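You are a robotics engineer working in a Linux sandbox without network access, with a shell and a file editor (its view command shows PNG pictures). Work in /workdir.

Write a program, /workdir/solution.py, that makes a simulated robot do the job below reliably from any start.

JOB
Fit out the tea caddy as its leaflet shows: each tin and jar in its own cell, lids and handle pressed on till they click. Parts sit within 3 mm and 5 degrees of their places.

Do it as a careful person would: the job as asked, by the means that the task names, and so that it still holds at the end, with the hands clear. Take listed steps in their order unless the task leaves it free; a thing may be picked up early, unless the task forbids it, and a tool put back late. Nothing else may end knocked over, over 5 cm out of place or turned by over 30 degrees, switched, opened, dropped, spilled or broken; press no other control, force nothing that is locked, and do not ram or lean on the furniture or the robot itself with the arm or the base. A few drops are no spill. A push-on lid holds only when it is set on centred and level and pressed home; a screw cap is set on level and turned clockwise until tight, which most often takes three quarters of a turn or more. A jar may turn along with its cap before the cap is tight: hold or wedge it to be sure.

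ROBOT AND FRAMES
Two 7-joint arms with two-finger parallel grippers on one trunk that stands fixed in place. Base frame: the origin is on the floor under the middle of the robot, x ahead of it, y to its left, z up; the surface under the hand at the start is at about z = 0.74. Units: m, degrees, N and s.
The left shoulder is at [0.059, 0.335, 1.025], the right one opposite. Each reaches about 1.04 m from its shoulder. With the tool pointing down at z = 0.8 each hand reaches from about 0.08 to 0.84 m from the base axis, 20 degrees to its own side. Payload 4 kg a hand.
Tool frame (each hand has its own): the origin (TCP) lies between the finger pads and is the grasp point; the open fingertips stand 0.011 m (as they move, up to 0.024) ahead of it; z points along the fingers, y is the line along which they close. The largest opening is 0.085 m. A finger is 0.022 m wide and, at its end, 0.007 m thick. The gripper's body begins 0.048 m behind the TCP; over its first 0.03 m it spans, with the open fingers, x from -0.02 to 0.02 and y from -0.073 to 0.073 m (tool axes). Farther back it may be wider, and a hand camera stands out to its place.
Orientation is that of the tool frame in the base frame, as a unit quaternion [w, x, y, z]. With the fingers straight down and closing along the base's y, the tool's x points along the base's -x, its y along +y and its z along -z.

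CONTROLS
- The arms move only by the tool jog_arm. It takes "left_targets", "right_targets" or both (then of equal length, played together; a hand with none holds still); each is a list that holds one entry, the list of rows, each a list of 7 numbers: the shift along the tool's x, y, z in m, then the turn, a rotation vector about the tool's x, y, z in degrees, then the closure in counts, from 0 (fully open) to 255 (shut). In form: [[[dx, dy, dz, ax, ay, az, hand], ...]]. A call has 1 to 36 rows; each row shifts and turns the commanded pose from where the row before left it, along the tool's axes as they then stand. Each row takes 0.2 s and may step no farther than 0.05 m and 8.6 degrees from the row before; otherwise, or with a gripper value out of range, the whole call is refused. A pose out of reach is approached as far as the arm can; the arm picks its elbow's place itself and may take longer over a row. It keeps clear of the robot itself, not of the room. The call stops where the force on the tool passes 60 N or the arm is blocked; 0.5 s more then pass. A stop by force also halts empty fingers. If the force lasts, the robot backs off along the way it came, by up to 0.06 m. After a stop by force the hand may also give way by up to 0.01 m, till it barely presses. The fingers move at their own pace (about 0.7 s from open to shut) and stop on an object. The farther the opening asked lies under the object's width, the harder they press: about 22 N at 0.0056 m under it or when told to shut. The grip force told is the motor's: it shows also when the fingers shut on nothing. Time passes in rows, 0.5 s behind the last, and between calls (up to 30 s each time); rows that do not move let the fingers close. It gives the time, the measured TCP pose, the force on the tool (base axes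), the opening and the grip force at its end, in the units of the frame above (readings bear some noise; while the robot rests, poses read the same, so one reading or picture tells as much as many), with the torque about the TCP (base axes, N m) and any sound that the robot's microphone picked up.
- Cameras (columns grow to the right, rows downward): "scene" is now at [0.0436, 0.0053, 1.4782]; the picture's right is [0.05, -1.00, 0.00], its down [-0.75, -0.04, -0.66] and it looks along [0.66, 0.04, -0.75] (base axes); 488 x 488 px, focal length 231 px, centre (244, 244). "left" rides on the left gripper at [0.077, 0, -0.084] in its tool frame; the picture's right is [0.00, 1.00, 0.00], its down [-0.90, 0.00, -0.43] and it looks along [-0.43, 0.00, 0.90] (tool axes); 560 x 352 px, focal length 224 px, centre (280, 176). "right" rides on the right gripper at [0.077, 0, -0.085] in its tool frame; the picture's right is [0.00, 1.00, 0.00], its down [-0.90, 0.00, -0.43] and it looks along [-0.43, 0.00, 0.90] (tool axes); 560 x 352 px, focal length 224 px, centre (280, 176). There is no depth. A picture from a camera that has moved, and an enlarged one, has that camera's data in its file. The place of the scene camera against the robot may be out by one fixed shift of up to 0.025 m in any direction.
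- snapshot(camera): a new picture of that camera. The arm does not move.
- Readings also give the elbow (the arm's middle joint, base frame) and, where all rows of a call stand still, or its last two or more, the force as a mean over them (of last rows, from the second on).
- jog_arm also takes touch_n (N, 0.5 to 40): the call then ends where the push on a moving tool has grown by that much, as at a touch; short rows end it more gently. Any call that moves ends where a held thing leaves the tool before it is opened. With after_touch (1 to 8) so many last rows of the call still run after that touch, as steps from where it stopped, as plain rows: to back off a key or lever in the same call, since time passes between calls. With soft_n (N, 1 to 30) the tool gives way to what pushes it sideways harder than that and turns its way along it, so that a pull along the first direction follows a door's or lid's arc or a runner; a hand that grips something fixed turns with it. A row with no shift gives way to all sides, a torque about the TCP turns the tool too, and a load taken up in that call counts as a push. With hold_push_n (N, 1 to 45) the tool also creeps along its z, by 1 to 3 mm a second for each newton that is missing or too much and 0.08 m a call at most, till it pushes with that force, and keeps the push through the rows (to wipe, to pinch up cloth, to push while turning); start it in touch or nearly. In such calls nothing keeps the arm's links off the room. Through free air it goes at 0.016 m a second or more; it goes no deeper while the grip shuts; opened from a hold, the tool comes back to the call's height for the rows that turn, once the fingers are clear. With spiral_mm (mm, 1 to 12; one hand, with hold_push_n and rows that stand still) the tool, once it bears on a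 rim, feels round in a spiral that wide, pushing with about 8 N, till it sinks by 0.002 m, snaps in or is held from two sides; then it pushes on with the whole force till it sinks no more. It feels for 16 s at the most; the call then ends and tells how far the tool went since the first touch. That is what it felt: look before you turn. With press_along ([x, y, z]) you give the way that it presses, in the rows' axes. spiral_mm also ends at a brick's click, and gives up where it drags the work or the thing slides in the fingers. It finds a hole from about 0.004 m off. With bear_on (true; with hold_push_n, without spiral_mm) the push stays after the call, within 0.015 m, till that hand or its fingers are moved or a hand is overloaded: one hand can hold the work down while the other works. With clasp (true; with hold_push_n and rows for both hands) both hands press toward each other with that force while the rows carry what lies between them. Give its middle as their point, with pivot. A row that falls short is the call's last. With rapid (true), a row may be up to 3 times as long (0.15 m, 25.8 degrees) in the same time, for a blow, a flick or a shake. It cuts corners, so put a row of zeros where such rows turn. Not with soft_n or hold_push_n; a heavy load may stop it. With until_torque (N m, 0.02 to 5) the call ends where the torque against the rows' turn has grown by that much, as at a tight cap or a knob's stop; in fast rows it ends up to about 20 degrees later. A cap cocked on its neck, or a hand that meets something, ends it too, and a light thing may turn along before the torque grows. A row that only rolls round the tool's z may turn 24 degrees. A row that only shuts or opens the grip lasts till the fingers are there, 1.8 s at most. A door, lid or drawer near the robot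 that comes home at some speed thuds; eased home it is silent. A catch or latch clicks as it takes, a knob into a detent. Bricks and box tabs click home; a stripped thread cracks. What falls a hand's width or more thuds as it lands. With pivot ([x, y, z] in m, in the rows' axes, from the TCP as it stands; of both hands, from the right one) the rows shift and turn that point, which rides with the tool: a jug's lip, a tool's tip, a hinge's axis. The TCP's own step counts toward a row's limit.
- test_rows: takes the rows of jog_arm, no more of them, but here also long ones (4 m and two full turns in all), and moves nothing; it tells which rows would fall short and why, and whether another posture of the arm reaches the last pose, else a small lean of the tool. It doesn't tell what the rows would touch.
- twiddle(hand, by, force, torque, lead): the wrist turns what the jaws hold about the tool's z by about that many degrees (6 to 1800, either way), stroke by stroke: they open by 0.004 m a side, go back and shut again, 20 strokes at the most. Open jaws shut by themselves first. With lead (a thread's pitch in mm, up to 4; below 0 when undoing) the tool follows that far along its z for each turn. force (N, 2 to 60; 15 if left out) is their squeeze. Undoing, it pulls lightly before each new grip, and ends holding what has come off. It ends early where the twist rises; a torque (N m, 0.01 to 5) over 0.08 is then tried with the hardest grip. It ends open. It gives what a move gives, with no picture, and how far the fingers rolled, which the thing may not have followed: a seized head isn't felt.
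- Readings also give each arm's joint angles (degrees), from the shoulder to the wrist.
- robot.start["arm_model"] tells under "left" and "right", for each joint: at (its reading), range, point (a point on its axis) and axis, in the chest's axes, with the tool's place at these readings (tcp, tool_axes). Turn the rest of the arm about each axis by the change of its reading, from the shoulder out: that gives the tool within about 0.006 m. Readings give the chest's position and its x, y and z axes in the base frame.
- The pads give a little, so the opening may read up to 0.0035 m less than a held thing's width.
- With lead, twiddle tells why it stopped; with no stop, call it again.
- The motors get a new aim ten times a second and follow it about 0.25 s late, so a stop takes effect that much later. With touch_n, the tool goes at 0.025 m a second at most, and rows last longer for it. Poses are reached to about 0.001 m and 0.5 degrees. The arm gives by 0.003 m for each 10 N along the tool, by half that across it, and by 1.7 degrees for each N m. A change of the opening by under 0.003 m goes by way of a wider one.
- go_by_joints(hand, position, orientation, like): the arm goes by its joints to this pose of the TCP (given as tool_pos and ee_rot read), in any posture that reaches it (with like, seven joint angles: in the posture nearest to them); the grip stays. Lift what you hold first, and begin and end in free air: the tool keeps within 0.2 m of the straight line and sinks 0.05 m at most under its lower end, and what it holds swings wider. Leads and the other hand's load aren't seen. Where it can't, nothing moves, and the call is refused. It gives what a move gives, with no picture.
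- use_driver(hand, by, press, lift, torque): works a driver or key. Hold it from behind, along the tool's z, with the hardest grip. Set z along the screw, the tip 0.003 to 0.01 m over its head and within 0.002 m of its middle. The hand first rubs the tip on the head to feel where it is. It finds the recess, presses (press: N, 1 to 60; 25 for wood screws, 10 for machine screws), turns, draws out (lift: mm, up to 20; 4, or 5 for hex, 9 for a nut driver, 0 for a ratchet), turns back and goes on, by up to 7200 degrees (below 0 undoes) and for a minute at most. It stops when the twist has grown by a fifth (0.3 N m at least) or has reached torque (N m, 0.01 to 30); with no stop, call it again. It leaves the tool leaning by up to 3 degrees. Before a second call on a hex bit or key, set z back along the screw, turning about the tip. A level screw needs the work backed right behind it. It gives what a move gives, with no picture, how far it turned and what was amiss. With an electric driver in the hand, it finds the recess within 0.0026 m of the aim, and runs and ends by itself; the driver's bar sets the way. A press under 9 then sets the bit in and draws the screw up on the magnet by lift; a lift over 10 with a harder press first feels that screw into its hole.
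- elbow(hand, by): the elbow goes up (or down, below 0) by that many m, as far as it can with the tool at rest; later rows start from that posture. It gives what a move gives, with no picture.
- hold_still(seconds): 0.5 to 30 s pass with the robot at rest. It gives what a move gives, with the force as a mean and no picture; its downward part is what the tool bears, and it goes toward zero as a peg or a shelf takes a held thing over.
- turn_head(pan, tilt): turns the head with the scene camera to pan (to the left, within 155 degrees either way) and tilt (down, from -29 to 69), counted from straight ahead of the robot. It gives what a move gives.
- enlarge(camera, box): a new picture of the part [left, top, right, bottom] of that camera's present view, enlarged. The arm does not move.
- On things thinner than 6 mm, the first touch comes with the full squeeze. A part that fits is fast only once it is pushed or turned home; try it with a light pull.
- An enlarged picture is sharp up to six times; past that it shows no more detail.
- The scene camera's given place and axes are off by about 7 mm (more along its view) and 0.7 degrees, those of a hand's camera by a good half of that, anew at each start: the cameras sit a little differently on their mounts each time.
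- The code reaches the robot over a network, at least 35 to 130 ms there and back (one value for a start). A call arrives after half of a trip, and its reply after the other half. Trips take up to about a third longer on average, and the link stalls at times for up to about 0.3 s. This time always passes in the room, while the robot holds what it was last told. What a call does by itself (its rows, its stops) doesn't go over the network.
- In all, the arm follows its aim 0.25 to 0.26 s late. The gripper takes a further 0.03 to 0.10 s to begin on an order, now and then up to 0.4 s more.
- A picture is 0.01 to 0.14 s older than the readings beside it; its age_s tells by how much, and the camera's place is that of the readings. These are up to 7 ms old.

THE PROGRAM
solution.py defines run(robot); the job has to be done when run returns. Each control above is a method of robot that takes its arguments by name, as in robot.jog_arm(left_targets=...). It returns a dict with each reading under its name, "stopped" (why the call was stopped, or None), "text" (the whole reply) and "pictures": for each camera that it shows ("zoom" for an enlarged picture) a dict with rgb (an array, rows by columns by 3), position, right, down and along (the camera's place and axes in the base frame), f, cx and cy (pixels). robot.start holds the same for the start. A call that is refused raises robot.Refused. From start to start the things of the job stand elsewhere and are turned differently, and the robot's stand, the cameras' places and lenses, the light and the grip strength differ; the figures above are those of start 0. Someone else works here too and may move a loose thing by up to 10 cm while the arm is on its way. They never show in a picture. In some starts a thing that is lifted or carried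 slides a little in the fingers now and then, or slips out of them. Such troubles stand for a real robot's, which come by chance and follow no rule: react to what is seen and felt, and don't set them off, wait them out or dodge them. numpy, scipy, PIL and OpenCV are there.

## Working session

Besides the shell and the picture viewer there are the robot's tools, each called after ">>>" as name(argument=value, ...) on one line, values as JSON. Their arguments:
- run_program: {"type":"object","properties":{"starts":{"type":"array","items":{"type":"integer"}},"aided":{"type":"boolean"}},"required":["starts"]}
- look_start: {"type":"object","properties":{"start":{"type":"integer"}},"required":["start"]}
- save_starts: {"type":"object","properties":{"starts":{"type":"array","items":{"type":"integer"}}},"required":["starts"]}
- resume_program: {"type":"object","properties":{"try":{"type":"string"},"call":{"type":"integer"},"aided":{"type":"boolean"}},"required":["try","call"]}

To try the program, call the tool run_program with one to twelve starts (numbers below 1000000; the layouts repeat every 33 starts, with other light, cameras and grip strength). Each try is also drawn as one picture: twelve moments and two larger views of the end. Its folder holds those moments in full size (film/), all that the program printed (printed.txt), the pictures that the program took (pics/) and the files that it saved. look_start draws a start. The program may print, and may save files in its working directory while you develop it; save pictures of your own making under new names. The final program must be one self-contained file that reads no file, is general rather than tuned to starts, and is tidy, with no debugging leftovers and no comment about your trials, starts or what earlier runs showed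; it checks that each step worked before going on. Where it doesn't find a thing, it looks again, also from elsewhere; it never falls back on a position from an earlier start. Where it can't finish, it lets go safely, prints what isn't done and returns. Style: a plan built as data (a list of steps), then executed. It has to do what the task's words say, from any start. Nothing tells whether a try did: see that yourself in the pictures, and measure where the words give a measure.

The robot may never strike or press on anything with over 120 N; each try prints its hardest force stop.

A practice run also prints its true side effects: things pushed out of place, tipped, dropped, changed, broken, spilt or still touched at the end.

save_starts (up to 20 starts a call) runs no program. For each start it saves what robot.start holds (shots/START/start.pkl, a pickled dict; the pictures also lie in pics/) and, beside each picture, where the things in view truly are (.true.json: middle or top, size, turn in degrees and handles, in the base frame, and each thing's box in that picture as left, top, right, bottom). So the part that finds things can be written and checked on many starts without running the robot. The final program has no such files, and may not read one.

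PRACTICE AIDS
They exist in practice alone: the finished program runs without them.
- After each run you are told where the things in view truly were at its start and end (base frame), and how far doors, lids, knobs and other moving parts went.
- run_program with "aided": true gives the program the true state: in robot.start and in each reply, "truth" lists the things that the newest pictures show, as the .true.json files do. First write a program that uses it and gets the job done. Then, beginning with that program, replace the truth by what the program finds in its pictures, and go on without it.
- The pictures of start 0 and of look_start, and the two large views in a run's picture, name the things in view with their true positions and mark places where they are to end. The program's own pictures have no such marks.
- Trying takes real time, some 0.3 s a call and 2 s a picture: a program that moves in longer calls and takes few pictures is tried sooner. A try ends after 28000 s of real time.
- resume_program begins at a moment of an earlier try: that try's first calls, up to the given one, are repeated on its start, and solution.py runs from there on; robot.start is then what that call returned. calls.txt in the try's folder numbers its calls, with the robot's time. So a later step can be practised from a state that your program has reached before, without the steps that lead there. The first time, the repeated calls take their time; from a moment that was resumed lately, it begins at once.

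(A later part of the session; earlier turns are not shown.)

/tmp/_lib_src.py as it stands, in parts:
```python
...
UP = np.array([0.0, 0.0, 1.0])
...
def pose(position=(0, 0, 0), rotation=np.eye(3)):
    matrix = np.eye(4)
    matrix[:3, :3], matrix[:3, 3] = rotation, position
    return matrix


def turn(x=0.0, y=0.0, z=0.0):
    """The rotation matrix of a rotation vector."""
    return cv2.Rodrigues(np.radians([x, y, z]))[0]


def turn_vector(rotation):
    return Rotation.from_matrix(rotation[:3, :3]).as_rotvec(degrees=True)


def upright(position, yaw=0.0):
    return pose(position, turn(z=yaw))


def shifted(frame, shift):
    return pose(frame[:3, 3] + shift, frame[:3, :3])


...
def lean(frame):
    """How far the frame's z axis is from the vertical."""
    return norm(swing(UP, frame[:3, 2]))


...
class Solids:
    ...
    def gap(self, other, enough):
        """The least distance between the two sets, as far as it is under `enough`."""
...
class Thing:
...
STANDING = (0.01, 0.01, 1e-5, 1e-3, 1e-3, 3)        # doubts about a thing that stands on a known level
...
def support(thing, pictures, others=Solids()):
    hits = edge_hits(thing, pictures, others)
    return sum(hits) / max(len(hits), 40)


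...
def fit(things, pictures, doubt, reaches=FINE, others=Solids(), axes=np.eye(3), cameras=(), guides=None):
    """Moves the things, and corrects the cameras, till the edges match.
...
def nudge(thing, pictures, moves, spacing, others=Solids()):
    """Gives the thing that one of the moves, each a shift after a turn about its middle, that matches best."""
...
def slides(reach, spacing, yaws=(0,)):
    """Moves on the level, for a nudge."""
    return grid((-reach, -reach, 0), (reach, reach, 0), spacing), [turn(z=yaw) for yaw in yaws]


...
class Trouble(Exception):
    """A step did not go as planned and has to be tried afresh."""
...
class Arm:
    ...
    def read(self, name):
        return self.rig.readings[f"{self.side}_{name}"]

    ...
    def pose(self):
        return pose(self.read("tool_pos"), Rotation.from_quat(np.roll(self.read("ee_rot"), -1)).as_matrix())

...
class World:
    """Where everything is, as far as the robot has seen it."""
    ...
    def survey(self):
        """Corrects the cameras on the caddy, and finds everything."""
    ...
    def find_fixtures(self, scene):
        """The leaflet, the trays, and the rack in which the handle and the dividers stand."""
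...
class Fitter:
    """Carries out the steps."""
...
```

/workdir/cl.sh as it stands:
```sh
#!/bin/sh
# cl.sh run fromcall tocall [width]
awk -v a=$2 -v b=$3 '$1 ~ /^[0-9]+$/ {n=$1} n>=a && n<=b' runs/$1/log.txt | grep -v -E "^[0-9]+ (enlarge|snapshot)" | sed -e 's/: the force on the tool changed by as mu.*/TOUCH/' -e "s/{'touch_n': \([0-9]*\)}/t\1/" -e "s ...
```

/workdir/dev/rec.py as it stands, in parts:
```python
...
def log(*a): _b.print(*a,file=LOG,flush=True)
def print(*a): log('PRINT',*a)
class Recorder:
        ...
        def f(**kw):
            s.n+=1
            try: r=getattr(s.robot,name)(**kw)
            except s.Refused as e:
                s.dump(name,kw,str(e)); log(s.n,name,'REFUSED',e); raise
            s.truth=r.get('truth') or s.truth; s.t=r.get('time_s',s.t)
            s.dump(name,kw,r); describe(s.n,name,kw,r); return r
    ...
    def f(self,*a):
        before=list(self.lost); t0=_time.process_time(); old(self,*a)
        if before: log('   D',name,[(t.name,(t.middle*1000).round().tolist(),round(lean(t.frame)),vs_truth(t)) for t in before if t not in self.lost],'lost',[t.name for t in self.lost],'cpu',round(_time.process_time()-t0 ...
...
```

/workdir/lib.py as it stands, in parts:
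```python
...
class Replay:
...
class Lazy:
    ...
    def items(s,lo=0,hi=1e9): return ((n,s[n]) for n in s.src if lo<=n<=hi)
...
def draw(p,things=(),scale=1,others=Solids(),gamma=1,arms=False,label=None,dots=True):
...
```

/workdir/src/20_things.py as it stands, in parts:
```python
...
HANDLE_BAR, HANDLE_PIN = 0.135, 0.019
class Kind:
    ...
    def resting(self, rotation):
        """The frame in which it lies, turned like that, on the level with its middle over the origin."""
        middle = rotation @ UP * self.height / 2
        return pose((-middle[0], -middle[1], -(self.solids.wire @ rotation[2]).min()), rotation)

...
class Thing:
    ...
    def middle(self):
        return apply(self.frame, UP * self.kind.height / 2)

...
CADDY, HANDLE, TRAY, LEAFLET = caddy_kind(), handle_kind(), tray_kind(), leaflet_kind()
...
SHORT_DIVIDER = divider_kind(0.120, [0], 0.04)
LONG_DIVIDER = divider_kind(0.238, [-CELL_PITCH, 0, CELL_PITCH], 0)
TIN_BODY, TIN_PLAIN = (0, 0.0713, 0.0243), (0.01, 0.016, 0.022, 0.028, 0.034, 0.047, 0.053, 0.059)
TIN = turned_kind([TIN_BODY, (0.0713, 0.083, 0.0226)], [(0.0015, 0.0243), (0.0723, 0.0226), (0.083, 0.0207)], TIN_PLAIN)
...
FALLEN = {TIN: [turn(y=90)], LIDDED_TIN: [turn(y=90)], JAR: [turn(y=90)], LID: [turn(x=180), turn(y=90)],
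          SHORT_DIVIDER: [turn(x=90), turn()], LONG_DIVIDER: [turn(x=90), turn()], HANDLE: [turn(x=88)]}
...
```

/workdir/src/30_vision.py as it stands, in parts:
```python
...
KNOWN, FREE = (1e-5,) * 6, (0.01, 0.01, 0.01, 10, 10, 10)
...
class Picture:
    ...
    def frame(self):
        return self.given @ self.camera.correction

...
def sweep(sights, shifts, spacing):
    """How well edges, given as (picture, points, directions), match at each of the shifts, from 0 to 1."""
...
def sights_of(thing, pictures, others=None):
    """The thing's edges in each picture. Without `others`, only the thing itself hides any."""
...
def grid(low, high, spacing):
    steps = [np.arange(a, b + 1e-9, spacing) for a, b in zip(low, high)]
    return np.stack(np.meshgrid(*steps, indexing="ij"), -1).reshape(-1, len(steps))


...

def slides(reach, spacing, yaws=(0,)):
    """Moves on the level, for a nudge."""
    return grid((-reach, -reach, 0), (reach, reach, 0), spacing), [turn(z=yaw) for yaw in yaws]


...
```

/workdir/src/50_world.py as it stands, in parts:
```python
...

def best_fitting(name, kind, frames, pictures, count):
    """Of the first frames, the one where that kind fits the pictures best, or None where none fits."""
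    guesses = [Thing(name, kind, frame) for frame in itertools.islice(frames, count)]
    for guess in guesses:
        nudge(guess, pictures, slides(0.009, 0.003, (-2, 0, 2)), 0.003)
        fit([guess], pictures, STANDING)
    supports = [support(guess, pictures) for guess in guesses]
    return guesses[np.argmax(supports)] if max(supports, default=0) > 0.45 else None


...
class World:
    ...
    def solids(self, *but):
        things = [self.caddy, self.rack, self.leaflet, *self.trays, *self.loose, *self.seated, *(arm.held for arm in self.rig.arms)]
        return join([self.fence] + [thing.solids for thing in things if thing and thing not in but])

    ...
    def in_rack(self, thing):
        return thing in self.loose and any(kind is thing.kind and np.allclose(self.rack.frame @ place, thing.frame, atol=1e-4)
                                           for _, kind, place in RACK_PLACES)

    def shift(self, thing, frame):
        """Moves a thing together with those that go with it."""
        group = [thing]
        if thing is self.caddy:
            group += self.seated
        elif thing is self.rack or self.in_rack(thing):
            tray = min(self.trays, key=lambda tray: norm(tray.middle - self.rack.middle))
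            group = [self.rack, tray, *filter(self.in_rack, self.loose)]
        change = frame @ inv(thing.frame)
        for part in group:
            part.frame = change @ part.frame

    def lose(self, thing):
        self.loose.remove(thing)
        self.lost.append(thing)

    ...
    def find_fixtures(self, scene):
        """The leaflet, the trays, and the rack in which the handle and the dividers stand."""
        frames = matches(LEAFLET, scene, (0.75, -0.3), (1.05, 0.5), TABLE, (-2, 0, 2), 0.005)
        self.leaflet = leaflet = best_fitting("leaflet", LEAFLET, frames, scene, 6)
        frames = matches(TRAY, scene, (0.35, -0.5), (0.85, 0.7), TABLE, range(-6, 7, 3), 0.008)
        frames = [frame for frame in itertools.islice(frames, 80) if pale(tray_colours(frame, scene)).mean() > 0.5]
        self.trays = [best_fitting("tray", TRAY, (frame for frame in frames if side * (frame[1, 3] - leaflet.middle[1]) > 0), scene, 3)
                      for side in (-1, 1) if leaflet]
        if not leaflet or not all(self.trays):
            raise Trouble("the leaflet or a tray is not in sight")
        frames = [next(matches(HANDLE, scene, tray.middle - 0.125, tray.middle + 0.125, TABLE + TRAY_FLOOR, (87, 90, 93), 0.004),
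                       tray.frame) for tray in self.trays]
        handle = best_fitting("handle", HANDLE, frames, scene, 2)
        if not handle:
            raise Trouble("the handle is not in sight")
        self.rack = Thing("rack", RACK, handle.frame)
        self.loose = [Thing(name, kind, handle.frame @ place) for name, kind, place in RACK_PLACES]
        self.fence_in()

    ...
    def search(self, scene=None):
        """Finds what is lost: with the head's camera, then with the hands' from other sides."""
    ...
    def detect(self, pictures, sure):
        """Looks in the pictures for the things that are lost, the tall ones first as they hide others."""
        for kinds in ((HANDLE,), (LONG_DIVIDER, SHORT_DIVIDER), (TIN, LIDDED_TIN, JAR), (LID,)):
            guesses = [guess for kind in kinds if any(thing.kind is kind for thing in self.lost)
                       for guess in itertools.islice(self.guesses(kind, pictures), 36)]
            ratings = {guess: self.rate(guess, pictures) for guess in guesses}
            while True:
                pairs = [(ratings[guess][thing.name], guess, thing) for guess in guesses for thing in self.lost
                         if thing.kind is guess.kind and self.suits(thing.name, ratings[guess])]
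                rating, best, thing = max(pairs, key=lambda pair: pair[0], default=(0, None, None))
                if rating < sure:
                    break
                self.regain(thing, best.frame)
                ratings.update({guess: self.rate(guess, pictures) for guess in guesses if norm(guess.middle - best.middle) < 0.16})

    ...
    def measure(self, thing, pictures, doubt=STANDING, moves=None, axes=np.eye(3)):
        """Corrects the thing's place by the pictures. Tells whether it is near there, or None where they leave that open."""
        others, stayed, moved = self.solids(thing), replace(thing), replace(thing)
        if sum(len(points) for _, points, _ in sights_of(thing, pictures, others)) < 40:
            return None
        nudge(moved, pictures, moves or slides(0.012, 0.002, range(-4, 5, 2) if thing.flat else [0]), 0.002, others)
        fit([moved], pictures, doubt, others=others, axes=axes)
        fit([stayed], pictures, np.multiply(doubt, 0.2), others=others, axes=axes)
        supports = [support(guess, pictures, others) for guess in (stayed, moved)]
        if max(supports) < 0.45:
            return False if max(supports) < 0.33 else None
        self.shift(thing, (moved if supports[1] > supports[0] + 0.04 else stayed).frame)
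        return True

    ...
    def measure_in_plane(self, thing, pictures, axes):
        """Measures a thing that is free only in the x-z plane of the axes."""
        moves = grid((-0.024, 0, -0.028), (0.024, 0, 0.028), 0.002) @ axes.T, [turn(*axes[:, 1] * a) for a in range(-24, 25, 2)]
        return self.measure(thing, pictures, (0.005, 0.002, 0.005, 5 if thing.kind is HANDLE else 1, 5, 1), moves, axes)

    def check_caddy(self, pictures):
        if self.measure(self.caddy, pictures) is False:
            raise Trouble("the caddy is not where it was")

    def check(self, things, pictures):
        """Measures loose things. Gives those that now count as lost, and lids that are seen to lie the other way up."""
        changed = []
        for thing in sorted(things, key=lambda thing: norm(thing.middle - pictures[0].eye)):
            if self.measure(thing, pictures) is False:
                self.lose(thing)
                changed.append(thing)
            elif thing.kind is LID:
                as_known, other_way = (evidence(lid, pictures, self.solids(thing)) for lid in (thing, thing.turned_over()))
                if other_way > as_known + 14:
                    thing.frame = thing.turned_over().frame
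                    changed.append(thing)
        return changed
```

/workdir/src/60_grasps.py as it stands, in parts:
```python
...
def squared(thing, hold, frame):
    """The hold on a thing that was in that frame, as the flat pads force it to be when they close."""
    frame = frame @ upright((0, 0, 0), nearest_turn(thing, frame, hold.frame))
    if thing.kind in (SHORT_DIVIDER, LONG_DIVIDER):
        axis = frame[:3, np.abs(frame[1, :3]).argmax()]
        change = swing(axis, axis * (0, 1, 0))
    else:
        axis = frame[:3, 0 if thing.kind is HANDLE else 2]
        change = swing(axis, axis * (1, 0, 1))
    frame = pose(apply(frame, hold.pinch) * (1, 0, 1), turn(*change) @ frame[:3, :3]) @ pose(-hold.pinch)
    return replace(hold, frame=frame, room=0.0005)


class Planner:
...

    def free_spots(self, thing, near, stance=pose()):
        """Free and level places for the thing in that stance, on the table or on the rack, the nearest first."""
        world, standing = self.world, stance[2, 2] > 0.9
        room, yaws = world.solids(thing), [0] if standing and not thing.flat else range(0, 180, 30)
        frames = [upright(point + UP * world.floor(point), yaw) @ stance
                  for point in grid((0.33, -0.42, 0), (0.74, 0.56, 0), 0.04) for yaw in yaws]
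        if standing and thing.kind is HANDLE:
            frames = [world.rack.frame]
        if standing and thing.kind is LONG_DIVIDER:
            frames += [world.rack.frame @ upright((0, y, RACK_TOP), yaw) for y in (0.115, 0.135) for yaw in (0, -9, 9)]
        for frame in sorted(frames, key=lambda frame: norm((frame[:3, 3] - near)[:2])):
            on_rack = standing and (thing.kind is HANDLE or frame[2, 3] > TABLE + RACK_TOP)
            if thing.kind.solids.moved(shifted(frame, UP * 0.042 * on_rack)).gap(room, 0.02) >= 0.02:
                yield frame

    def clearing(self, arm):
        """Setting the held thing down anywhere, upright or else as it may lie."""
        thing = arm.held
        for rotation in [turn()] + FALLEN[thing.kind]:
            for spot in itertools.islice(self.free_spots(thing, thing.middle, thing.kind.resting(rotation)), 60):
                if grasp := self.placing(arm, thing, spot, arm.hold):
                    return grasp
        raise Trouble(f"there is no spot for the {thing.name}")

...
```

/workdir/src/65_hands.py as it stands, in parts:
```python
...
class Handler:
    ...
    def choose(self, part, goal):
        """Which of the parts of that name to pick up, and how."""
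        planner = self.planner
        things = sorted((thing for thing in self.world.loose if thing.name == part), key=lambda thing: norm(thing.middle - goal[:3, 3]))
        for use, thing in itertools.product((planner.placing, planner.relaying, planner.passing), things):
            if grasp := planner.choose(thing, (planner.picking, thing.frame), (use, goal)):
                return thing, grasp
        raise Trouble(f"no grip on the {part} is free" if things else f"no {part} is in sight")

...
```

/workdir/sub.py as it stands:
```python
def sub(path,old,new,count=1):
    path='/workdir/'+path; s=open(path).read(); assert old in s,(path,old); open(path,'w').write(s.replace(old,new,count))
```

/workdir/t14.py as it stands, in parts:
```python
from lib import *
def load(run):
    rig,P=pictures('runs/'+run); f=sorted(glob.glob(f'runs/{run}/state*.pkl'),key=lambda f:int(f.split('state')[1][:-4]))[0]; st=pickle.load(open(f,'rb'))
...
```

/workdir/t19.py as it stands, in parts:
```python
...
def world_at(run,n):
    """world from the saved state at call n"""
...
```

View /workdir/v/a.png

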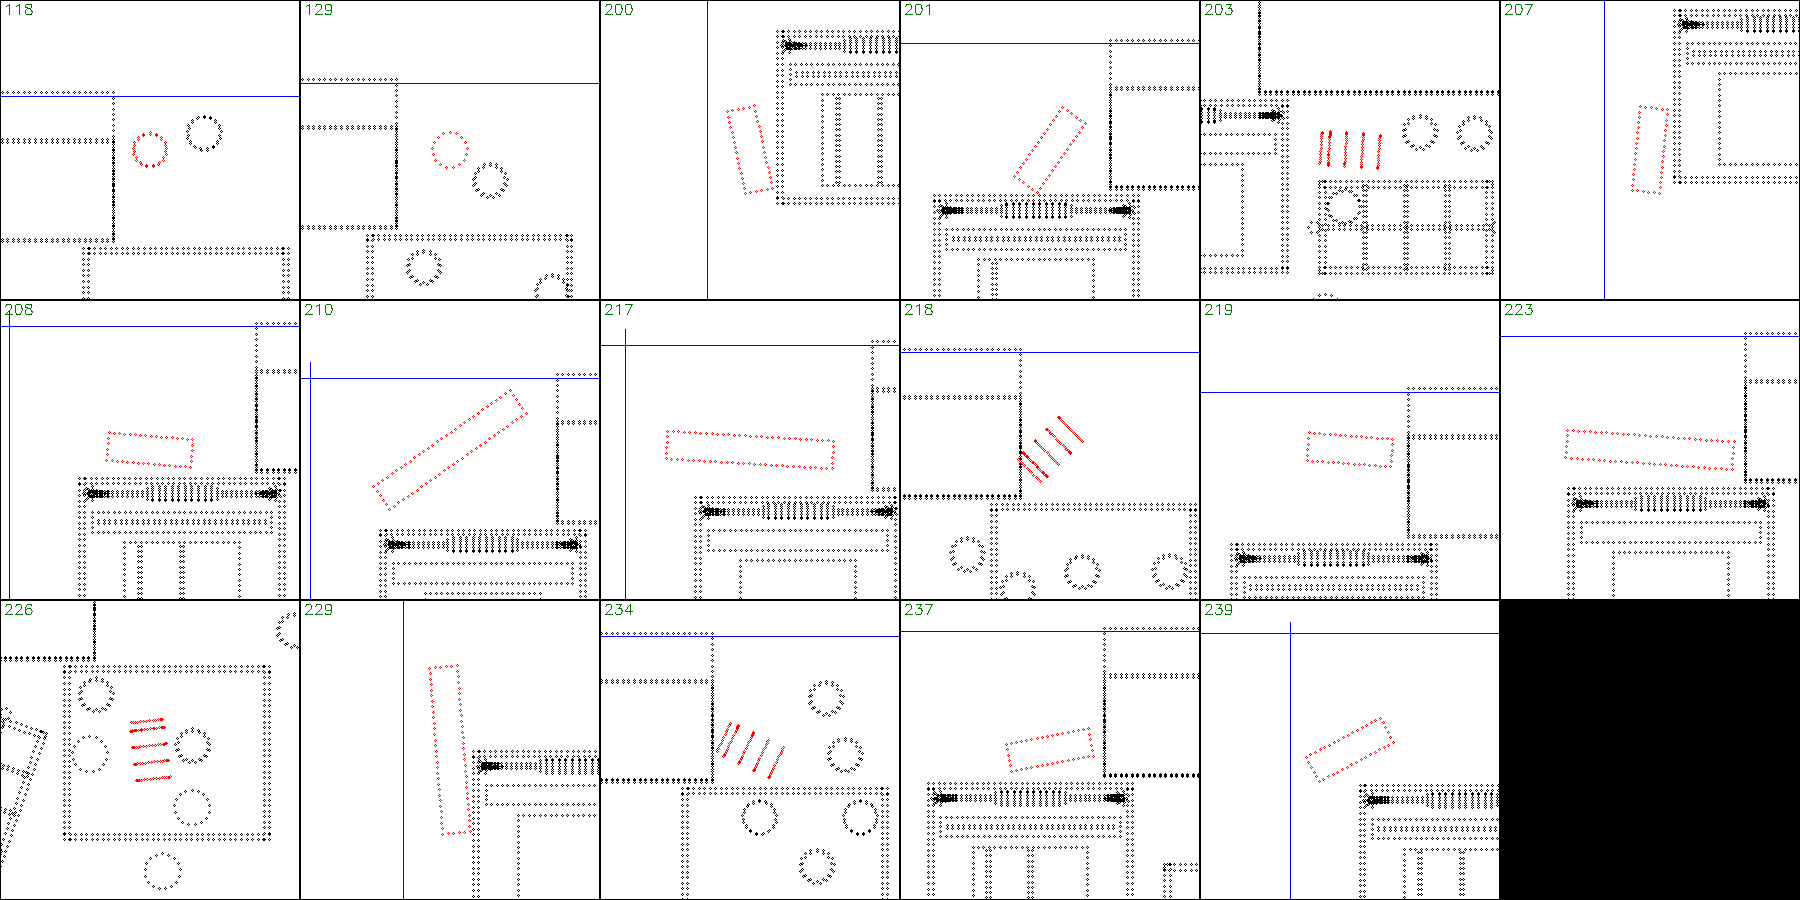

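```bash
cd /workdir; cat > t29.py <<'E'
from t19 import *
rp=Replay('runs/021_start66'); f=Fitter(rp); w=f.world
_bf=best_fitting; import lib
def bf(name,kind,frames,pics,count):
    frames=list(itertools.islice(frames,count)); r=_bf(name,kind,frames,pics,count)
    if name=='handle':
        for fr in frames:
            g=Thing('',kind,fr); nudge(g,pics,slides(0.009,0.003,(-2,0,2)),0.003); fit([g],pics,STANDING); print(fr[:3,3],g.middle,support(g,pics),[t.middle for t in w.trays])
        cv2.imwrite('v/a.png',np.hstack([draw(p,[Thing('',kind,frames[1]),w.trays[1],w.caddy]) for p in (pics[1],pics[2],pics[5])]))
    return r
World.find_fixtures.__globals__['best_fitting']=bf
try: w.survey()
except BaseException as e: print(repr(e),rp.n)
print(w.rig.head.correction)
E
python t29.py; grep -n "TROUBLE" -B2 runs/021_start66/log.txt | head -5 | cut -c1-120
```

```text
[ 0.6537 -0.1832  0.745 ] [ 0.6544 -0.1829  0.8171] 0.4048582995951417 [array([ 0.6527, -0.2042,  0.7455]), array([0.598 , 0.422 , 0.7455])]
[0.635 0.355 0.745] [0.6388 0.3556 0.8171] 0.2576985413290113 [array([ 0.6527, -0.2042,  0.7455]), array([0.598 , 0.422 , 0.7455])]
Trouble('the handle is not in sight') 10
[[ 1.     -0.0024  0.0002  0.0016]
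 [ 0.0024  1.      0.0053  0.0005]
 [-0.0002 -0.0053  1.      0.0114]
 [ 0.      0.      0.      1.    ]]
7-9 enlarge {'camera': 'scene'} 
8-10 enlarge {'camera': 'scene'} 
9:!! TROUBLE the handle is not in sight
--
248-   M  caddy True [0.98, 0.98] d [ 1.4 -0.8  0. ] [0. 0. 0.] err [ 1.8 -0.5 -0.1] yaw -0.5 lean 0.0/0
```

View /workdir/v/a.png

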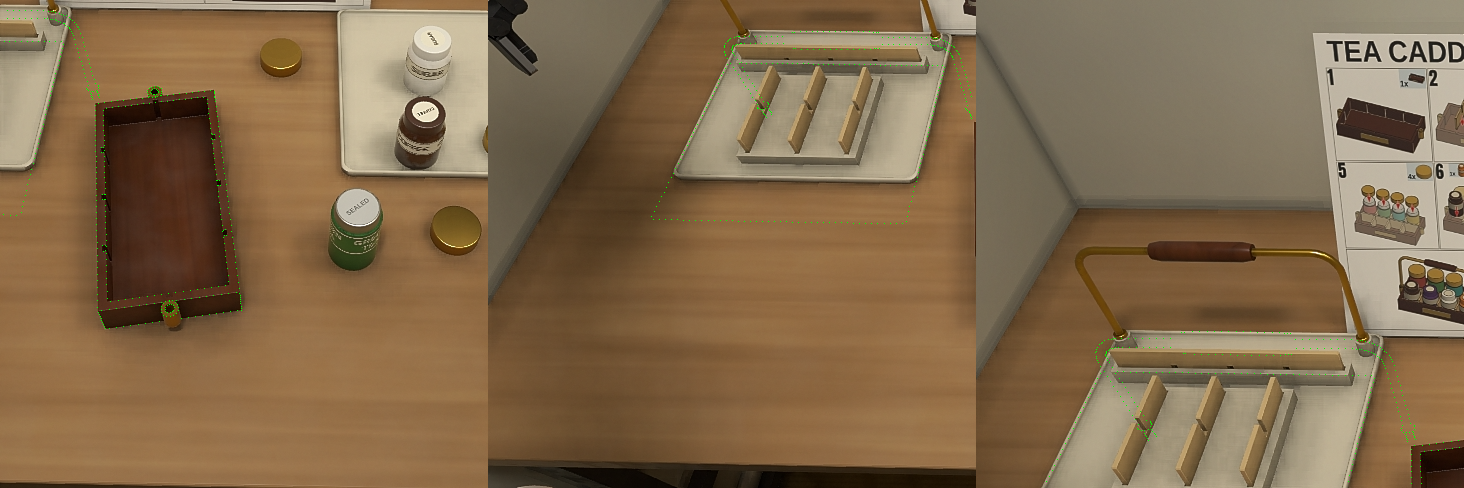

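```bash
cd /workdir; grep -n -E "M +handle|== STEP [0-5] " runs/021_start64/log.txt | cut -c1-110 | head -12; for d in runs/019* runs/020* runs/021*; do grep -E "M +handle" $d/log.txt | sed -e 's/.*True \[\([0-9.]*\), \([0-9.]*\)\].*/\2/' | tr '\n' ' ' | cut -c1-30 | tr '\n' '|'; done; echo; ./cl.sh 021_start64 141 178 | grep -v -E "M caddy|M short"
```

```text
57:== STEP 0 short divider call 70 t 118.8 cpu 37
102:== STEP 1 short divider call 103 t 155.4 cpu 39
149:== STEP 2 short divider call 137 t 195.9 cpu 42
195:== STEP 3 long divider call 169 t 231.0 cpu 44
272:== STEP 4 black tea call 228 t 310.4 cpu 57
318:== STEP 5 green tea call 264 t 351.2 cpu 58
772:   M  handle None [0.32, 0.39] d [0. 0. 0.] [0. 0. 0.] 
903:   M  handle True [0.31, 0.54] d [10.1 -2.2  0. ] [-0.  0.  2.] 
906:   M  handle True [0.43, 0.51] d [ 9.8 13.5 -0. ] [ 0.  -0.  -3.7] 
0.49 0.7 0.94 |0.88 0.86 0.84 0.75 0.75 0.91 |0.91 0.9 0.77 0.53 0.91 |0.82 0.67 0.94 |   M  handle None [0.3, 0.37] |0.9 0.89 0.89 0.89 0.89 0.89 0|0.89 0.88 0.89 0.89 0.89 0.89 |0.93 0.74 0.9 0.88 0.93 0.91 0|0.59 0.61 0.87 |0.86 0.62 0.67 0.91 |0.89 0.88 0.87 0.65 0.6 0.89 |0.91 0.92 0.9 0.9 0.74 0.78 0.|0.78 0.73 0.96 |0.54 0.45 0.81 |0.91 0.61 0.55 0.81 |0.89 0.9 0.89 0.58 0.58 0.53 0|0.88 0.57 0.66 0.7 |0.86 0.61 0.7 0.86 |0.89 0.87 0.88 0.89 0.88 0.87 |0.91 0.81 0.77 0.94 |0.71 0.57 0.92 |0.91 0.56 0.58 0.77 |0.9 0.75 0.75 0.83 |0.87 0.66 0.73 0.92 |   M  handle None [0.32, 0.39]|0.66 0.7 0.89 |0.74 0.56 0.64 0.88 |0.85 0.65 0.61 0.76 |0.89 0.9 0.89 0.89 0.66 0.72 0|
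142 202.2 jog l 2 [0.6085 0.4692 0.8326] F [-0.1 -0.4 0.5] w 0.0221 
144 204.0 jog l 1 [0.6087 0.4715 0.8217] F [0.2 0.3 1.0] w 0.0221 
145 206.2 jog l 8 t4 [0.6091 0.4706 0.7896] F [0.2 0.5 -0.4] w 0.0221 
146 207.0 jog l 1 [0.6091 0.4705 0.7899] F [0.4 -0.2 0.7] w 0.0221 
147 208.2 jog l 1 [0.6092 0.4702 0.79] F [0.9 -1.0 -0.2] w 0.005 
148 209.6 jog l 4 [0.608 0.4711 0.8206] F [0.2 0.4 -0.5] w 0.005 
149 211.1 jog l 4 [0.6086 0.4706 0.8509] F [0.2 0.3 0.0] w 0.005 
150 211.9 jog l 1 [0.6106 0.4706 0.8873] F [-0.2 -0.2 -0.1] w 0.005 
152 215.0 jog l 12 [0.4652 0.1395 0.8949] F [-0.1 -0.2 0.6] w 0.005 
 M held short divider True [0.73 0.84] d [ 0.5 4.3 -0.8] [-0.4 -0.2 0. ] err [-0.4 0.2 -1. ] yaw -0.2 lean 0.3/0
156 216.9 jog l 2 [0.4657 0.1351 0.8367] F [0.6 0.7 -0.1] w 0.005 
 M held short divider True [0.88 0.87] d [-0.6 -0.3 0.2] [-0.1 0. -0.1] err [-0.4 -0.5 -1. ] yaw 0.3 lean 0.3/0
160 218.8 jog l 1 [0.4665 0.1358 0.8307] F [-0.8 0.5 0.4] w 0.005 
161 219.6 jog l 1 [0.4664 0.1361 0.8304] F [0.5 -0.4 0.7] w 0.005 
162 221.3 jog l 6 t2 [0.4666 0.1359 0.8195] F [0.7 0.1 0.2] w 0.005 
163 225.2 jog l 20 t7 [0.4668 0.137 0.7943] F [0.1 0.1 -0.9] w 0.005 )TOUCH
 PRESS short divider True [ 0.6 0.9 -0.2] []
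164 226.3 jog l 1 [0.4663 0.1363 0.7938] F [0.1 0.2 0.1] w 0.0121 
165 228.1 jog l 6 [0.4657 0.1377 0.8331] F [0.8 0.7 -0.7] w 0.0121 
166 228.9 jog l 1 [0.4667 0.1373 0.8681] F [1.6 0.7 0.0] w 0.0121 
168 231.0 jog l 7 [0.5747 0.0749 0.9989] F [0.7 1.1 -1.2] w 0.0121 
 OFF 
== STEP 3 long divider call 169 t 231.0 cpu 44
 >> pick left cost 16.4 pinch [ 0. 0. 33.5] tz [0.83 -0.0 -0.56] at [701.1 394.3 789.8] cpu 52
170 240.4 jog l 1 [0.5748 0.0754 0.9988] F [-0.2 0.3 -0.1] w 0.0181 
172 245.9 jog l 24 [0.6913 0.303 0.87] F [-0.2 -0.4 0.4] w 0.0181 
173 246.7 jog l 1 [0.6908 0.3029 0.8524] F [0.8 0.4 0.1] w 0.0181 
 M long divider True [0.63 0.9] d [ -4. -10.1 0. ] [ 0. -0. 0.1] err [ -0.3 -10.5 -0.1] lean 0.0/0
175 248.0 jog l 2 [0.6104 0.3075 0.8511] F [0.7 -1.0 -1.0] w 0.0181 
176 249.0 jog l 2 [0.6129 0.3487 0.8122] F [-0.3 -0.5 -0.1] w 0.0181 
177 249.9 jog l 2 [0.695 0.3509 0.8125] F [0.8 0.2 -0.5] w 0.0181 
 M long divider True [0.97 0.99] d [-0.1 0.2 0. ] [-0. -0. 0.] err [ -0.4 -10.4 -0.1] yaw 0.1 lean 0.0/0
```

```bash
cd /workdir; ./cl.sh 021_start64 178 197 | grep -v -E "M caddy|M short"; for d in runs/019* runs/020* runs/021*; do grep -A22 '== STEP 3 ' $d/log.txt | grep -E "M +long divider" | head -2 | sed -e 's/.*True//' -e 's/  */ /g' -e 's/lean.*//' -e 's/\] \[[^]]*\] err/] err/' | tr '\n' '|'; echo; done | head -32
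```

```text
 M long divider True [0.97 0.99] d [-0.1 0.2 0. ] [-0. -0. 0.] err [ -0.4 -10.4 -0.1] yaw 0.1 lean 0.0/0
179 251.0 jog l 1 [0.6947 0.3593 0.8064] F [0.1 -0.7 0.3] w 0.0181 
180 253.2 jog l 8 t4 [0.6968 0.3856 0.7879] F [-0.8 -0.4 0.1] w 0.0181 
181 253.9 jog l 1 [0.6968 0.3854 0.788] F [-0.2 0.5 0.2] w 0.0181 
182 255.1 jog l 1 [0.6965 0.3853 0.7886] F [1.5 -0.5 -0.4] w 0.0055 
 >> put_down left cost 3.2 pinch [ 0. 0. 33.5] tz [0.83 -0.0 -0.56] at [626.9 385.3 805.2] cpu 53
183 257.3 jog l 4 [0.6965 0.3856 0.8122] F [0.5 -0.8 -0.4] w 0.0048 
184 258.9 jog l 5 [0.6565 0.3874 0.8104] F [-0.3 -0.5 -0.5] w 0.0048 
185 260.5 jog l 5 [0.6381 0.3887 0.8362] F [0.1 0.6 -0.3] w 0.0048 
186 261.9 jog l 4 [0.6274 0.386 0.8291] F [0.2 0.3 -1.0] w 0.0048 
 M held long divider True [0.8 0.96] d [-1.6 9.3 -0.7] [ 0.4 -0.7 0.1] err [-0.5 -0.5 -1.4] yaw 0.3 lean 0.6/0
189 263.2 jog l 1 [0.6296 0.3781 0.8147] F [0.1 -0.9 0.2] w 0.0048 
190 265.4 jog l 11 t2 [0.6285 0.3761 0.8032] F [0.1 0.3 0.1] w 0.0048 TOUCH
191 266.4 jog l 1 [0.6285 0.3761 0.8031] F [0.2 0.1 -0.2] w 0.0124 
192 268.2 jog l 6 [0.6278 0.3753 0.8438] F [0.6 0.4 0.8] w 0.0124 
 >> pick left cost 1.7 pinch [29.5 0. 27. ] tz [0.0 -0.0 -1.0] at [629. 370.5 808. ] cpu 54
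193 269.3 jog l 1 [0.6279 0.3752 0.8439] F [-0.7 -0.3 -0.1] w 0.0181 
195 275.9 jog l 30 [0.6295 0.3699 0.9187] F [0.1 -0.2 -0.2] w 0.0181 
 M long divider True [0.97 0.97] d [-0.6 1.2 0. ] [-0. -0. 0.] err [-0.3 -0.2 1.4] yaw 0.1 lean 0.0/0
197 277.2 jog l 2 [0.6302 0.3715 0.848] F [-0.1 -0.5 0.3] w 0.0181 
 [0.89, 0.88] d [-1.4 0.1 -0. ] err [-0.3 -0.6 -0.1] yaw 0.1 | [0.93, 0.94] d [ 0.2 -0.1 0. ] err [-0.1 -0.7 -0.1] yaw 0.1 |
 [0.83, 0.89] d [-1.9 -2.7 -0. ] err [-0.8 -2.7 -0.1] yaw -0.1 | [0.92, 0.93] d [-0. 0.8 0. ] err [-0.8 -1.9 -0.1] yaw -0.1 |
 [0.91, 0.91] d [-0.7 -1.5 -0. ] err [-0.1 -1.7 -0.1] yaw 0.0 | [0.94, 0.94] d [ 0.2 -0.5 -0. ] err [ 0.1 -2.3 -0.1] yaw -0.0 |
 [0.85, 0.87] d [-2.1 -1.4 -0. ] err [-0.4 -1.8 -0.1] yaw 0.2 | [0.91, 0.91] d [-0.2 0.1 -0. ] err [-0.6 -1.7 -0.1] yaw 0.2 |
 [0.91, 0.95] d [-2.1 -9.6 0. ] err [-0.1 -9.3 -0.1] yaw 0.1 | [0.96, 0.99] d [ 0.4 -0.3 -0. ] err [ 0.3 -9.6 -0.1] yaw 0.1 |
 [0.91, 0.88] d [-0.7 -1.1 -0. ] err [-0.2 -1.8 -0.1] yaw 0.3 | [0.92, 0.9] d [0.3 0.5 0. ] err [ 0.1 -1.3 -0.1] yaw 0.3 |
 [0.94, 0.91] d [-1.3 -0.8 -0. ] err [-0.5 -0.1 -0.1] yaw 0.1 | [0.93, 0.96] d [ 0.3 -0.1 -0. ] err [-0.2 -0.3 -0.1] yaw -0.0 |
 [0.85, 0.84] d [-2. -0.5 -0. ] err [ 0. 0.4 -0.1] yaw 0.0 | [0.86, 0.87] d [-0.3 0.4 0. ] err [-0.3 0.8 -0.1] yaw 0.0 |
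 [0.87, 0.87] d [-1.4 -0.9 -0. ] err [ 0.5 -0.7 -0.1] yaw 0.0 | [0.94, 0.94] d [-0. -0.3 0. ] err [ 0.5 -0.9 -0.1] yaw 0.0 |
 [0.59, 0.89] d [-3.1 -1.7 -0. ] err [ 0.1 -1.5 -0.1] yaw 0.0 | [0.91, 0.9] d [ 0.2 -0.5 -0. ] err [ 0.3 -2. -0.1] yaw 0.1 |
 [0.59, 0.91] d [-2.9 0.9 0. ] err [-0.1 0.7 -0.1] yaw -0.1 | [0.88, 0.9] d [-0.1 0.5 0. ] err [-0.2 1.2 -0.1] yaw -0.1 |
 [0.48, 0.89] d [-3.9 -1.1 -0. ] err [-0. -1.6 -0.1] yaw 0.1 | [0.99, 0.93] d [-0.1 -0. 0. ] err [-0.1 -1.6 -0.1] yaw 0.1 |
 [0.67, 0.53] d [ 0.3 0.4 -0. ] err [ 5. 0.7 -0.1] yaw -0.1 | [0.83, 0.96] d [-4.7 -7. 0. ] err [ 0.3 -6.4 -0.1] yaw -0.0 |



 [0.84, 0.88] d [-1.9 -1.8 0. ] err [ 0.5 -2.2 -0.1] yaw 0.1 | [0.92, 0.88] d [0.1 0.2 0. ] err [ 0.5 -2. -0.1] yaw 0.1 |

 [0.44, 0.85] d [-2.6 -2.6 -0. ] err [ 1.2 -3.2 -0.1] yaw 0.0 | [0.9, 0.88] d [-0.1 0. 0. ] err [ 1.1 -3.2 -0.1] yaw 0.0 |
 [0.85, 0.82] d [-1.5 -0.1 -0. ] err [-0.1 0.6 -0.1] yaw -0.0 | [0.9, 0.9] d [-0.3 1. 0. ] err [-0.4 1.6 -0.1] yaw -0.0 |
 [0.87, 0.85] d [1.7 1.3 0. ] err [-0.2 2.4 -0.1] yaw 0.1 | [0.88, 0.91] d [-0.5 -0.9 -0. ] err [-0.7 1.5 -0.1] yaw 0.0 |
 [0.94, 0.86] d [-2.4 -0. -0. ] err [-0.3 -0.5 -0.1] yaw 0.0 | [0.9, 0.9] d [ 0.3 -0.5 -0. ] err [ 0. -1. -0.1] yaw 0.0 |
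 [0.92, 0.84] d [-0.2 -0.1 -0. ] err [-0. 0. -0.1] yaw 0.1 | [0.9, 0.92] d [0.3 0.4 0. ] err [ 0.2 0.4 -0.1] yaw 0.2 |

 [0.87, 0.88] d [-0.2 0.5 -0. ] err [-0.1 0.3 -0.1] yaw -0.0 | [0.91, 0.91] d [0.1 0.2 0. ] err [ 0. 0.5 -0.1] yaw -0.0 |
 [0.91, 0.91] d [-1. -0.3 -0. ] err [-0.5 -0.9 -0.1] yaw 0.2 | [0.99, 0.99] d [ 0.5 -1.2 -0. ] err [-0. -2.1 -0.1] yaw 0.1 |
 [0.87, 0.77] d [-1.4 -0.5 -0. ] err [-0.1 0.1 -0.1] yaw 0.1 | [0.88, 0.9] d [0.2 0.5 0. ] err [ 0.1 0.6 -0.1] yaw 0.0 |
 [0.87, 0.88] d [-1.7 -0.7 -0. ] err [-1. -0.6 -0.1] yaw 0.1 | [0.93, 0.93] d [ 0.3 -0.9 -0. ] err [-0.7 -1.5 -0.1] yaw 0.2 |
 [0.92, 0.91] d [-2.1 -1.3 -0. ] err [ 0.2 -1.9 -0.1] yaw -0.0 | [0.89, 0.89] d [-0.4 -0.3 -0. ] err [-0.1 -2.2 -0.1] yaw -0.0 |
 [0.63, 0.9] d [ -4. -10.1 0. ] err [ -0.3 -10.5 -0.1] yaw 0.0 | [0.97, 0.99] d [-0.1 0.2 0. ] err [ -0.4 -10.4 -0.1] yaw 0.1 |
 [0.87, 0.9] d [0.7 0.3 0. ] err [ 0.2 0.5 -0.1] yaw -0.0 | [0.87, 0.87] d [-0.2 0.5 0. ] err [ 0. 1. -0.1] yaw -0.1 |
 [0.89, 0.89] d [-1.7 -2.2 -0. ] err [ 0.2 -2.2 -0.1] yaw -0.1 | [0.91, 0.91] d [-0.8 -0.1 -0. ] err [-0.6 -2.3 -0.1] yaw -0.1 |
```

```bash
cd /workdir; python - <<'E'
from sub import sub
sub('src/30_vision.py','''def slides(reach''','''def rock(thing, pictures, height, others):
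    """Swings the thing about the line along it at that height, to where it matches best."""
    def worth(angle):
        return sweep(sights_of(swung[angle], pictures, others), slides(0.002, 0.002)[0], 0.002).max() - 0.003 * abs(angle)

    swung = {angle: replace(thing, frame=thing.frame @ pose(UP * height, turn(x=angle)) @ pose(-UP * height)) for angle in range(-18, 19)}
    thing.frame = swung[max(swung, key=worth)].frame


def slides(reach''')
sub('src/50_world.py','''        nudge(moved, pictures, moves or slides(''','''        if thing.kind is HANDLE:
            rock(moved, pictures, 0.01 if thing in self.loose else HANDLE_BAR, others)
        nudge(moved, pictures, moves or slides(''')
sub('src/50_world.py','''        elif thing is self.rack or self.in_rack(thing):''','''        elif (thing is self.rack or self.in_rack(thing)) and lean(frame) < 0.5:''')
sub('src/50_world.py','''            if self.measure(thing, pictures) is False:
                self.lose(thing)''','''            slotted = thing.kind in DIVIDERS and self.in_rack(thing)
            if (self.measure_across if slotted else self.measure)(thing, pictures) is False:
                self.lose(thing)''')
sub('src/50_world.py','''    def check_caddy(self''','''    def measure_across(self, thing, pictures):
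        """Measures a divider only across its length, as its ends are easily mistaken for those of its slot."""
        axes = thing.frame[:3, :3]
        moves = grid((0, -0.012, 0), (0, 0.012, 0), 0.002) @ axes.T, [turn(z=yaw) for yaw in (-2, 0, 2)]
        return self.measure(thing, pictures, KNOWN[:1] + STANDING[1:], moves, axes)

    def check_caddy(self''')
sub('src/20_things.py','''TIN_BODY, TIN_PLAIN''','''DIVIDERS = (SHORT_DIVIDER, LONG_DIVIDER)
TIN_BODY, TIN_PLAIN''')
sub('src/60_grasps.py','if thing.kind in (SHORT_DIVIDER, LONG_DIVIDER):','if thing.kind in DIVIDERS:')
sub('src/50_world.py','((HANDLE,), (LONG_DIVIDER, SHORT_DIVIDER), (TIN','((HANDLE,), DIVIDERS, (TIN')
sub('src/50_world.py','leaflet.middle[1]) > 0), scene, 3)','leaflet.middle[1]) > 0), scene, 10)')
sub('src/50_world.py','tray.middle - 0.125, tray.middle + 0.125','tray.middle - 0.16, tray.middle + 0.16')
# neighbours
sub('src/65_hands.py','''        """Which of the parts of that name to pick up, and how."""''','''        """Which of the parts of that name to pick up, and how; or else a neighbour that may be in the way."""''')
sub('src/65_hands.py','''        raise Trouble(f"no grip on''','''        for thing in things:
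            neighbours = [other for other in self.world.loose if not other.flat and other.name != part and other.solids.gap(thing.solids, 0.07) < 0.07]
            for other in sorted(neighbours, key=lambda other: norm(other.middle - thing.middle)):
                if grasp := planner.choose(other, (planner.picking, other.frame)):
                    return other, grasp
        raise Trouble(f"no grip on''')
sub('src/60_grasps.py','def free_spots(self, thing, near, stance=pose()):','def free_spots(self, thing, near, stance=pose(), gap=0.02):')
sub('src/60_grasps.py','.gap(room, 0.02) >= 0.02:','.gap(room, gap) >= gap:')
sub('src/60_grasps.py','''        for rotation in [turn()] + FALLEN[thing.kind]:
            for spot in itertools.islice(self.free_spots(thing, thing.middle, thing.kind.resting(rotation)), 60):''','''        for rotation, gap in itertools.product([turn()] + FALLEN[thing.kind], (0.075, 0.02)):
            for spot in itertools.islice(self.free_spots(thing, thing.middle, thing.kind.resting(rotation), gap), 60):''')
E
grep -n "LONG_DIVIDER = " src/20_things.py; sed -i 's/^DIVIDERS = (SHORT_DIVIDER, LONG_DIVIDER)/DIVIDERS = (LONG_DIVIDER, SHORT_DIVIDER)/' src/20_things.py
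cat > t32.py <<'E'
# the handle's swing in the rack and in the hand
from t19 import *
import re
for run in sys.argv[1:]:
    L=open(f'runs/{run}/log.txt').read(); m=re.search(r'== STEP 16 handle call (\d+)',L)
    if not m: continue
    n=int(m.group(1)); w,P=world_at(run,n); h=[t for t in w.loose if t.kind is HANDLE][0]; out=[]
    if run=='021_start64': w.shift(w.rack,shifted(w.rack.frame,(0,.01,0)))
    ps=[p for _,p in P.items(n+1,n+30)]; f0=h.frame
    for p in ps[:2]:
        t0=time.time(); r=w.measure(h,[p]); d=inv(f0)@h.frame; out.append(f"{r} sup {support(h,[p],w.solids(h)):.2f} swing {turn_vector(d)[0]:.0f} d {(d[:3,3]*1000).round().tolist()}")
    print(run,out,round(time.time()-t0,1),flush=True)
    if run=='021_start64':
        w.loose.remove(h); a=P[683].tool['left']; h.frame=a@inv(pose([0.7572,0.4108,0.895],P[672].tool['left'][:3,:3]))@upright((.7595,.411,.745),88); f0=h.frame
        r=w.measure_in_plane(h,[P[683],P[686]],a[:3,:3]); print(r,turn_vector(inv(f0)@h.frame),support(h,[P[683],P[686]]))
E
python t32.py 021_start64 021_start50 021_start51 021_start52 021_start58 021_start63 021_start65 021_start66 021_start67 021_start68 020_start49 020_start57
```

```text
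143:LONG_DIVIDER = divider_kind(0.238, [-CELL_PITCH, 0, CELL_PITCH], 0)Traceback (most recent call last):
  File "/workdir/t32.py", line 11, in <module>
    t0=time.time(); r=w.measure(h,[p]); d=inv(f0)@h.frame; out.append(f"{r} sup {support(h,[p],w.solids(h)):.2f} swing {turn_vector(d)[0]:.0f} d {(d[:3,3]*1000).round().tolist()}")
       ^^^^
NameError: name 'time' is not defined. Did you forget to import 'time'?
```

```bash
cd /workdir; sed -i 's/^import re/import re,time/' t32.py; python t32.py 021_start64 021_start50 021_start51 021_start52 021_start58 021_start63 021_start65 021_start66 021_start67 021_start68 020_start49 020_start57
```

```text
021_start64 ['True sup 0.71 swing 11 d [0.0, 4.0, 0.0]', 'True sup 0.69 swing 11 d [-1.0, 4.0, 0.0]'] 0.3
None [0. 0. 0.] 0.2985781990521327
021_start50 ['True sup 0.81 swing -0 d [-2.0, -2.0, -0.0]', 'True sup 0.79 swing -1 d [1.0, -4.0, 0.0]'] 0.3
021_start51 ['True sup 0.75 swing -0 d [10.0, -2.0, -0.0]', 'True sup 0.57 swing -0 d [10.0, -2.0, -0.0]'] 0.3
021_start52 ['True sup 0.64 swing -1 d [1.0, -2.0, 0.0]', 'True sup 0.68 swing -1 d [4.0, -1.0, 0.0]'] 0.3
021_start58 ['True sup 0.75 swing -0 d [-0.0, -1.0, -0.0]', 'True sup 0.75 swing -1 d [0.0, -3.0, 0.0]'] 0.3
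021_start63 ['True sup 0.68 swing 0 d [1.0, 0.0, -0.0]', 'True sup 0.73 swing -0 d [3.0, -0.0, -0.0]'] 0.3
021_start65 ['True sup 0.58 swing 1 d [-4.0, -0.0, 0.0]', 'True sup 0.56 swing -0 d [-3.0, -2.0, -0.0]'] 0.4
021_start66 ['True sup 0.60 swing -0 d [-0.0, -1.0, 0.0]', 'True sup 0.68 swing -1 d [3.0, -3.0, 0.0]'] 0.4
021_start67 ['True sup 0.65 swing -0 d [5.0, -2.0, -0.0]', 'True sup 0.69 swing -0 d [6.0, -2.0, -0.0]'] 0.3
021_start68 ['True sup 0.66 swing -0 d [-1.0, -0.0, -0.0]', 'True sup 0.75 swing -0 d [-0.0, -1.0, -0.0]'] 0.3
020_start49 ['True sup 0.62 swing 1 d [4.0, -3.0, 0.0]', 'True sup 0.59 swing 1 d [3.0, -2.0, 0.0]'] 0.3
020_start57 ['True sup 0.51 swing -0 d [-1.0, -1.0, -0.0]', 'True sup 0.51 swing -0 d [-0.0, -0.0, -0.0]'] 0.4
```

```bash
cd /workdir; cat > t29.py <<'E'
from t19 import *
import re
ims=[]
for run in ('020_start57','021_start51'):
    L=open(f'runs/{run}/log.txt').read(); n=int(re.search(r'== STEP 16 handle call (\d+)',L).group(1)); w,P=world_at(run,n); h=[t for t in w.loose if t.kind is HANDLE][0]
    p=[p for _,p in P.items(n+1,n+30)][0]; w.measure(h,[p]); ims.append(draw(p,[h],scale=1.5,others=w.solids(h)))
w,P=world_at('021_start64',722); h=w.was_held[0]; st=pickle.load(open('runs/021_start64/state722.pkl','rb')); hold=st['arms'][0][3]['frame']
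a=P[683].tool['left']; h.frame=a@hold; f0=h.frame; print(turn_vector(inv(hold)), support(h,[P[683],P[686]]))
g=replace(h); rock(g,[P[683],P[686]],HANDLE_BAR,w.solids()); print(turn_vector(inv(f0)@g.frame))
r=w.measure_in_plane(h,[P[683],P[686]],a[:3,:3]); print(r,turn_vector(inv(f0)@h.frame),support(h,[P[683],P[686]]))
ims+=[draw(P[n],[h],scale=1.5) for n in (683,686)]
cv2.imwrite('v/a.png',np.vstack([np.hstack(ims[:2]),np.hstack(ims[2:])]))
E
python t29.py
```

```text
[169.2275   0.9267   7.5992] 0.3034188034188034
[10.  0. -0.]
True [ 9.6451 -5.5116  1.8467] 0.7837837837837838
```

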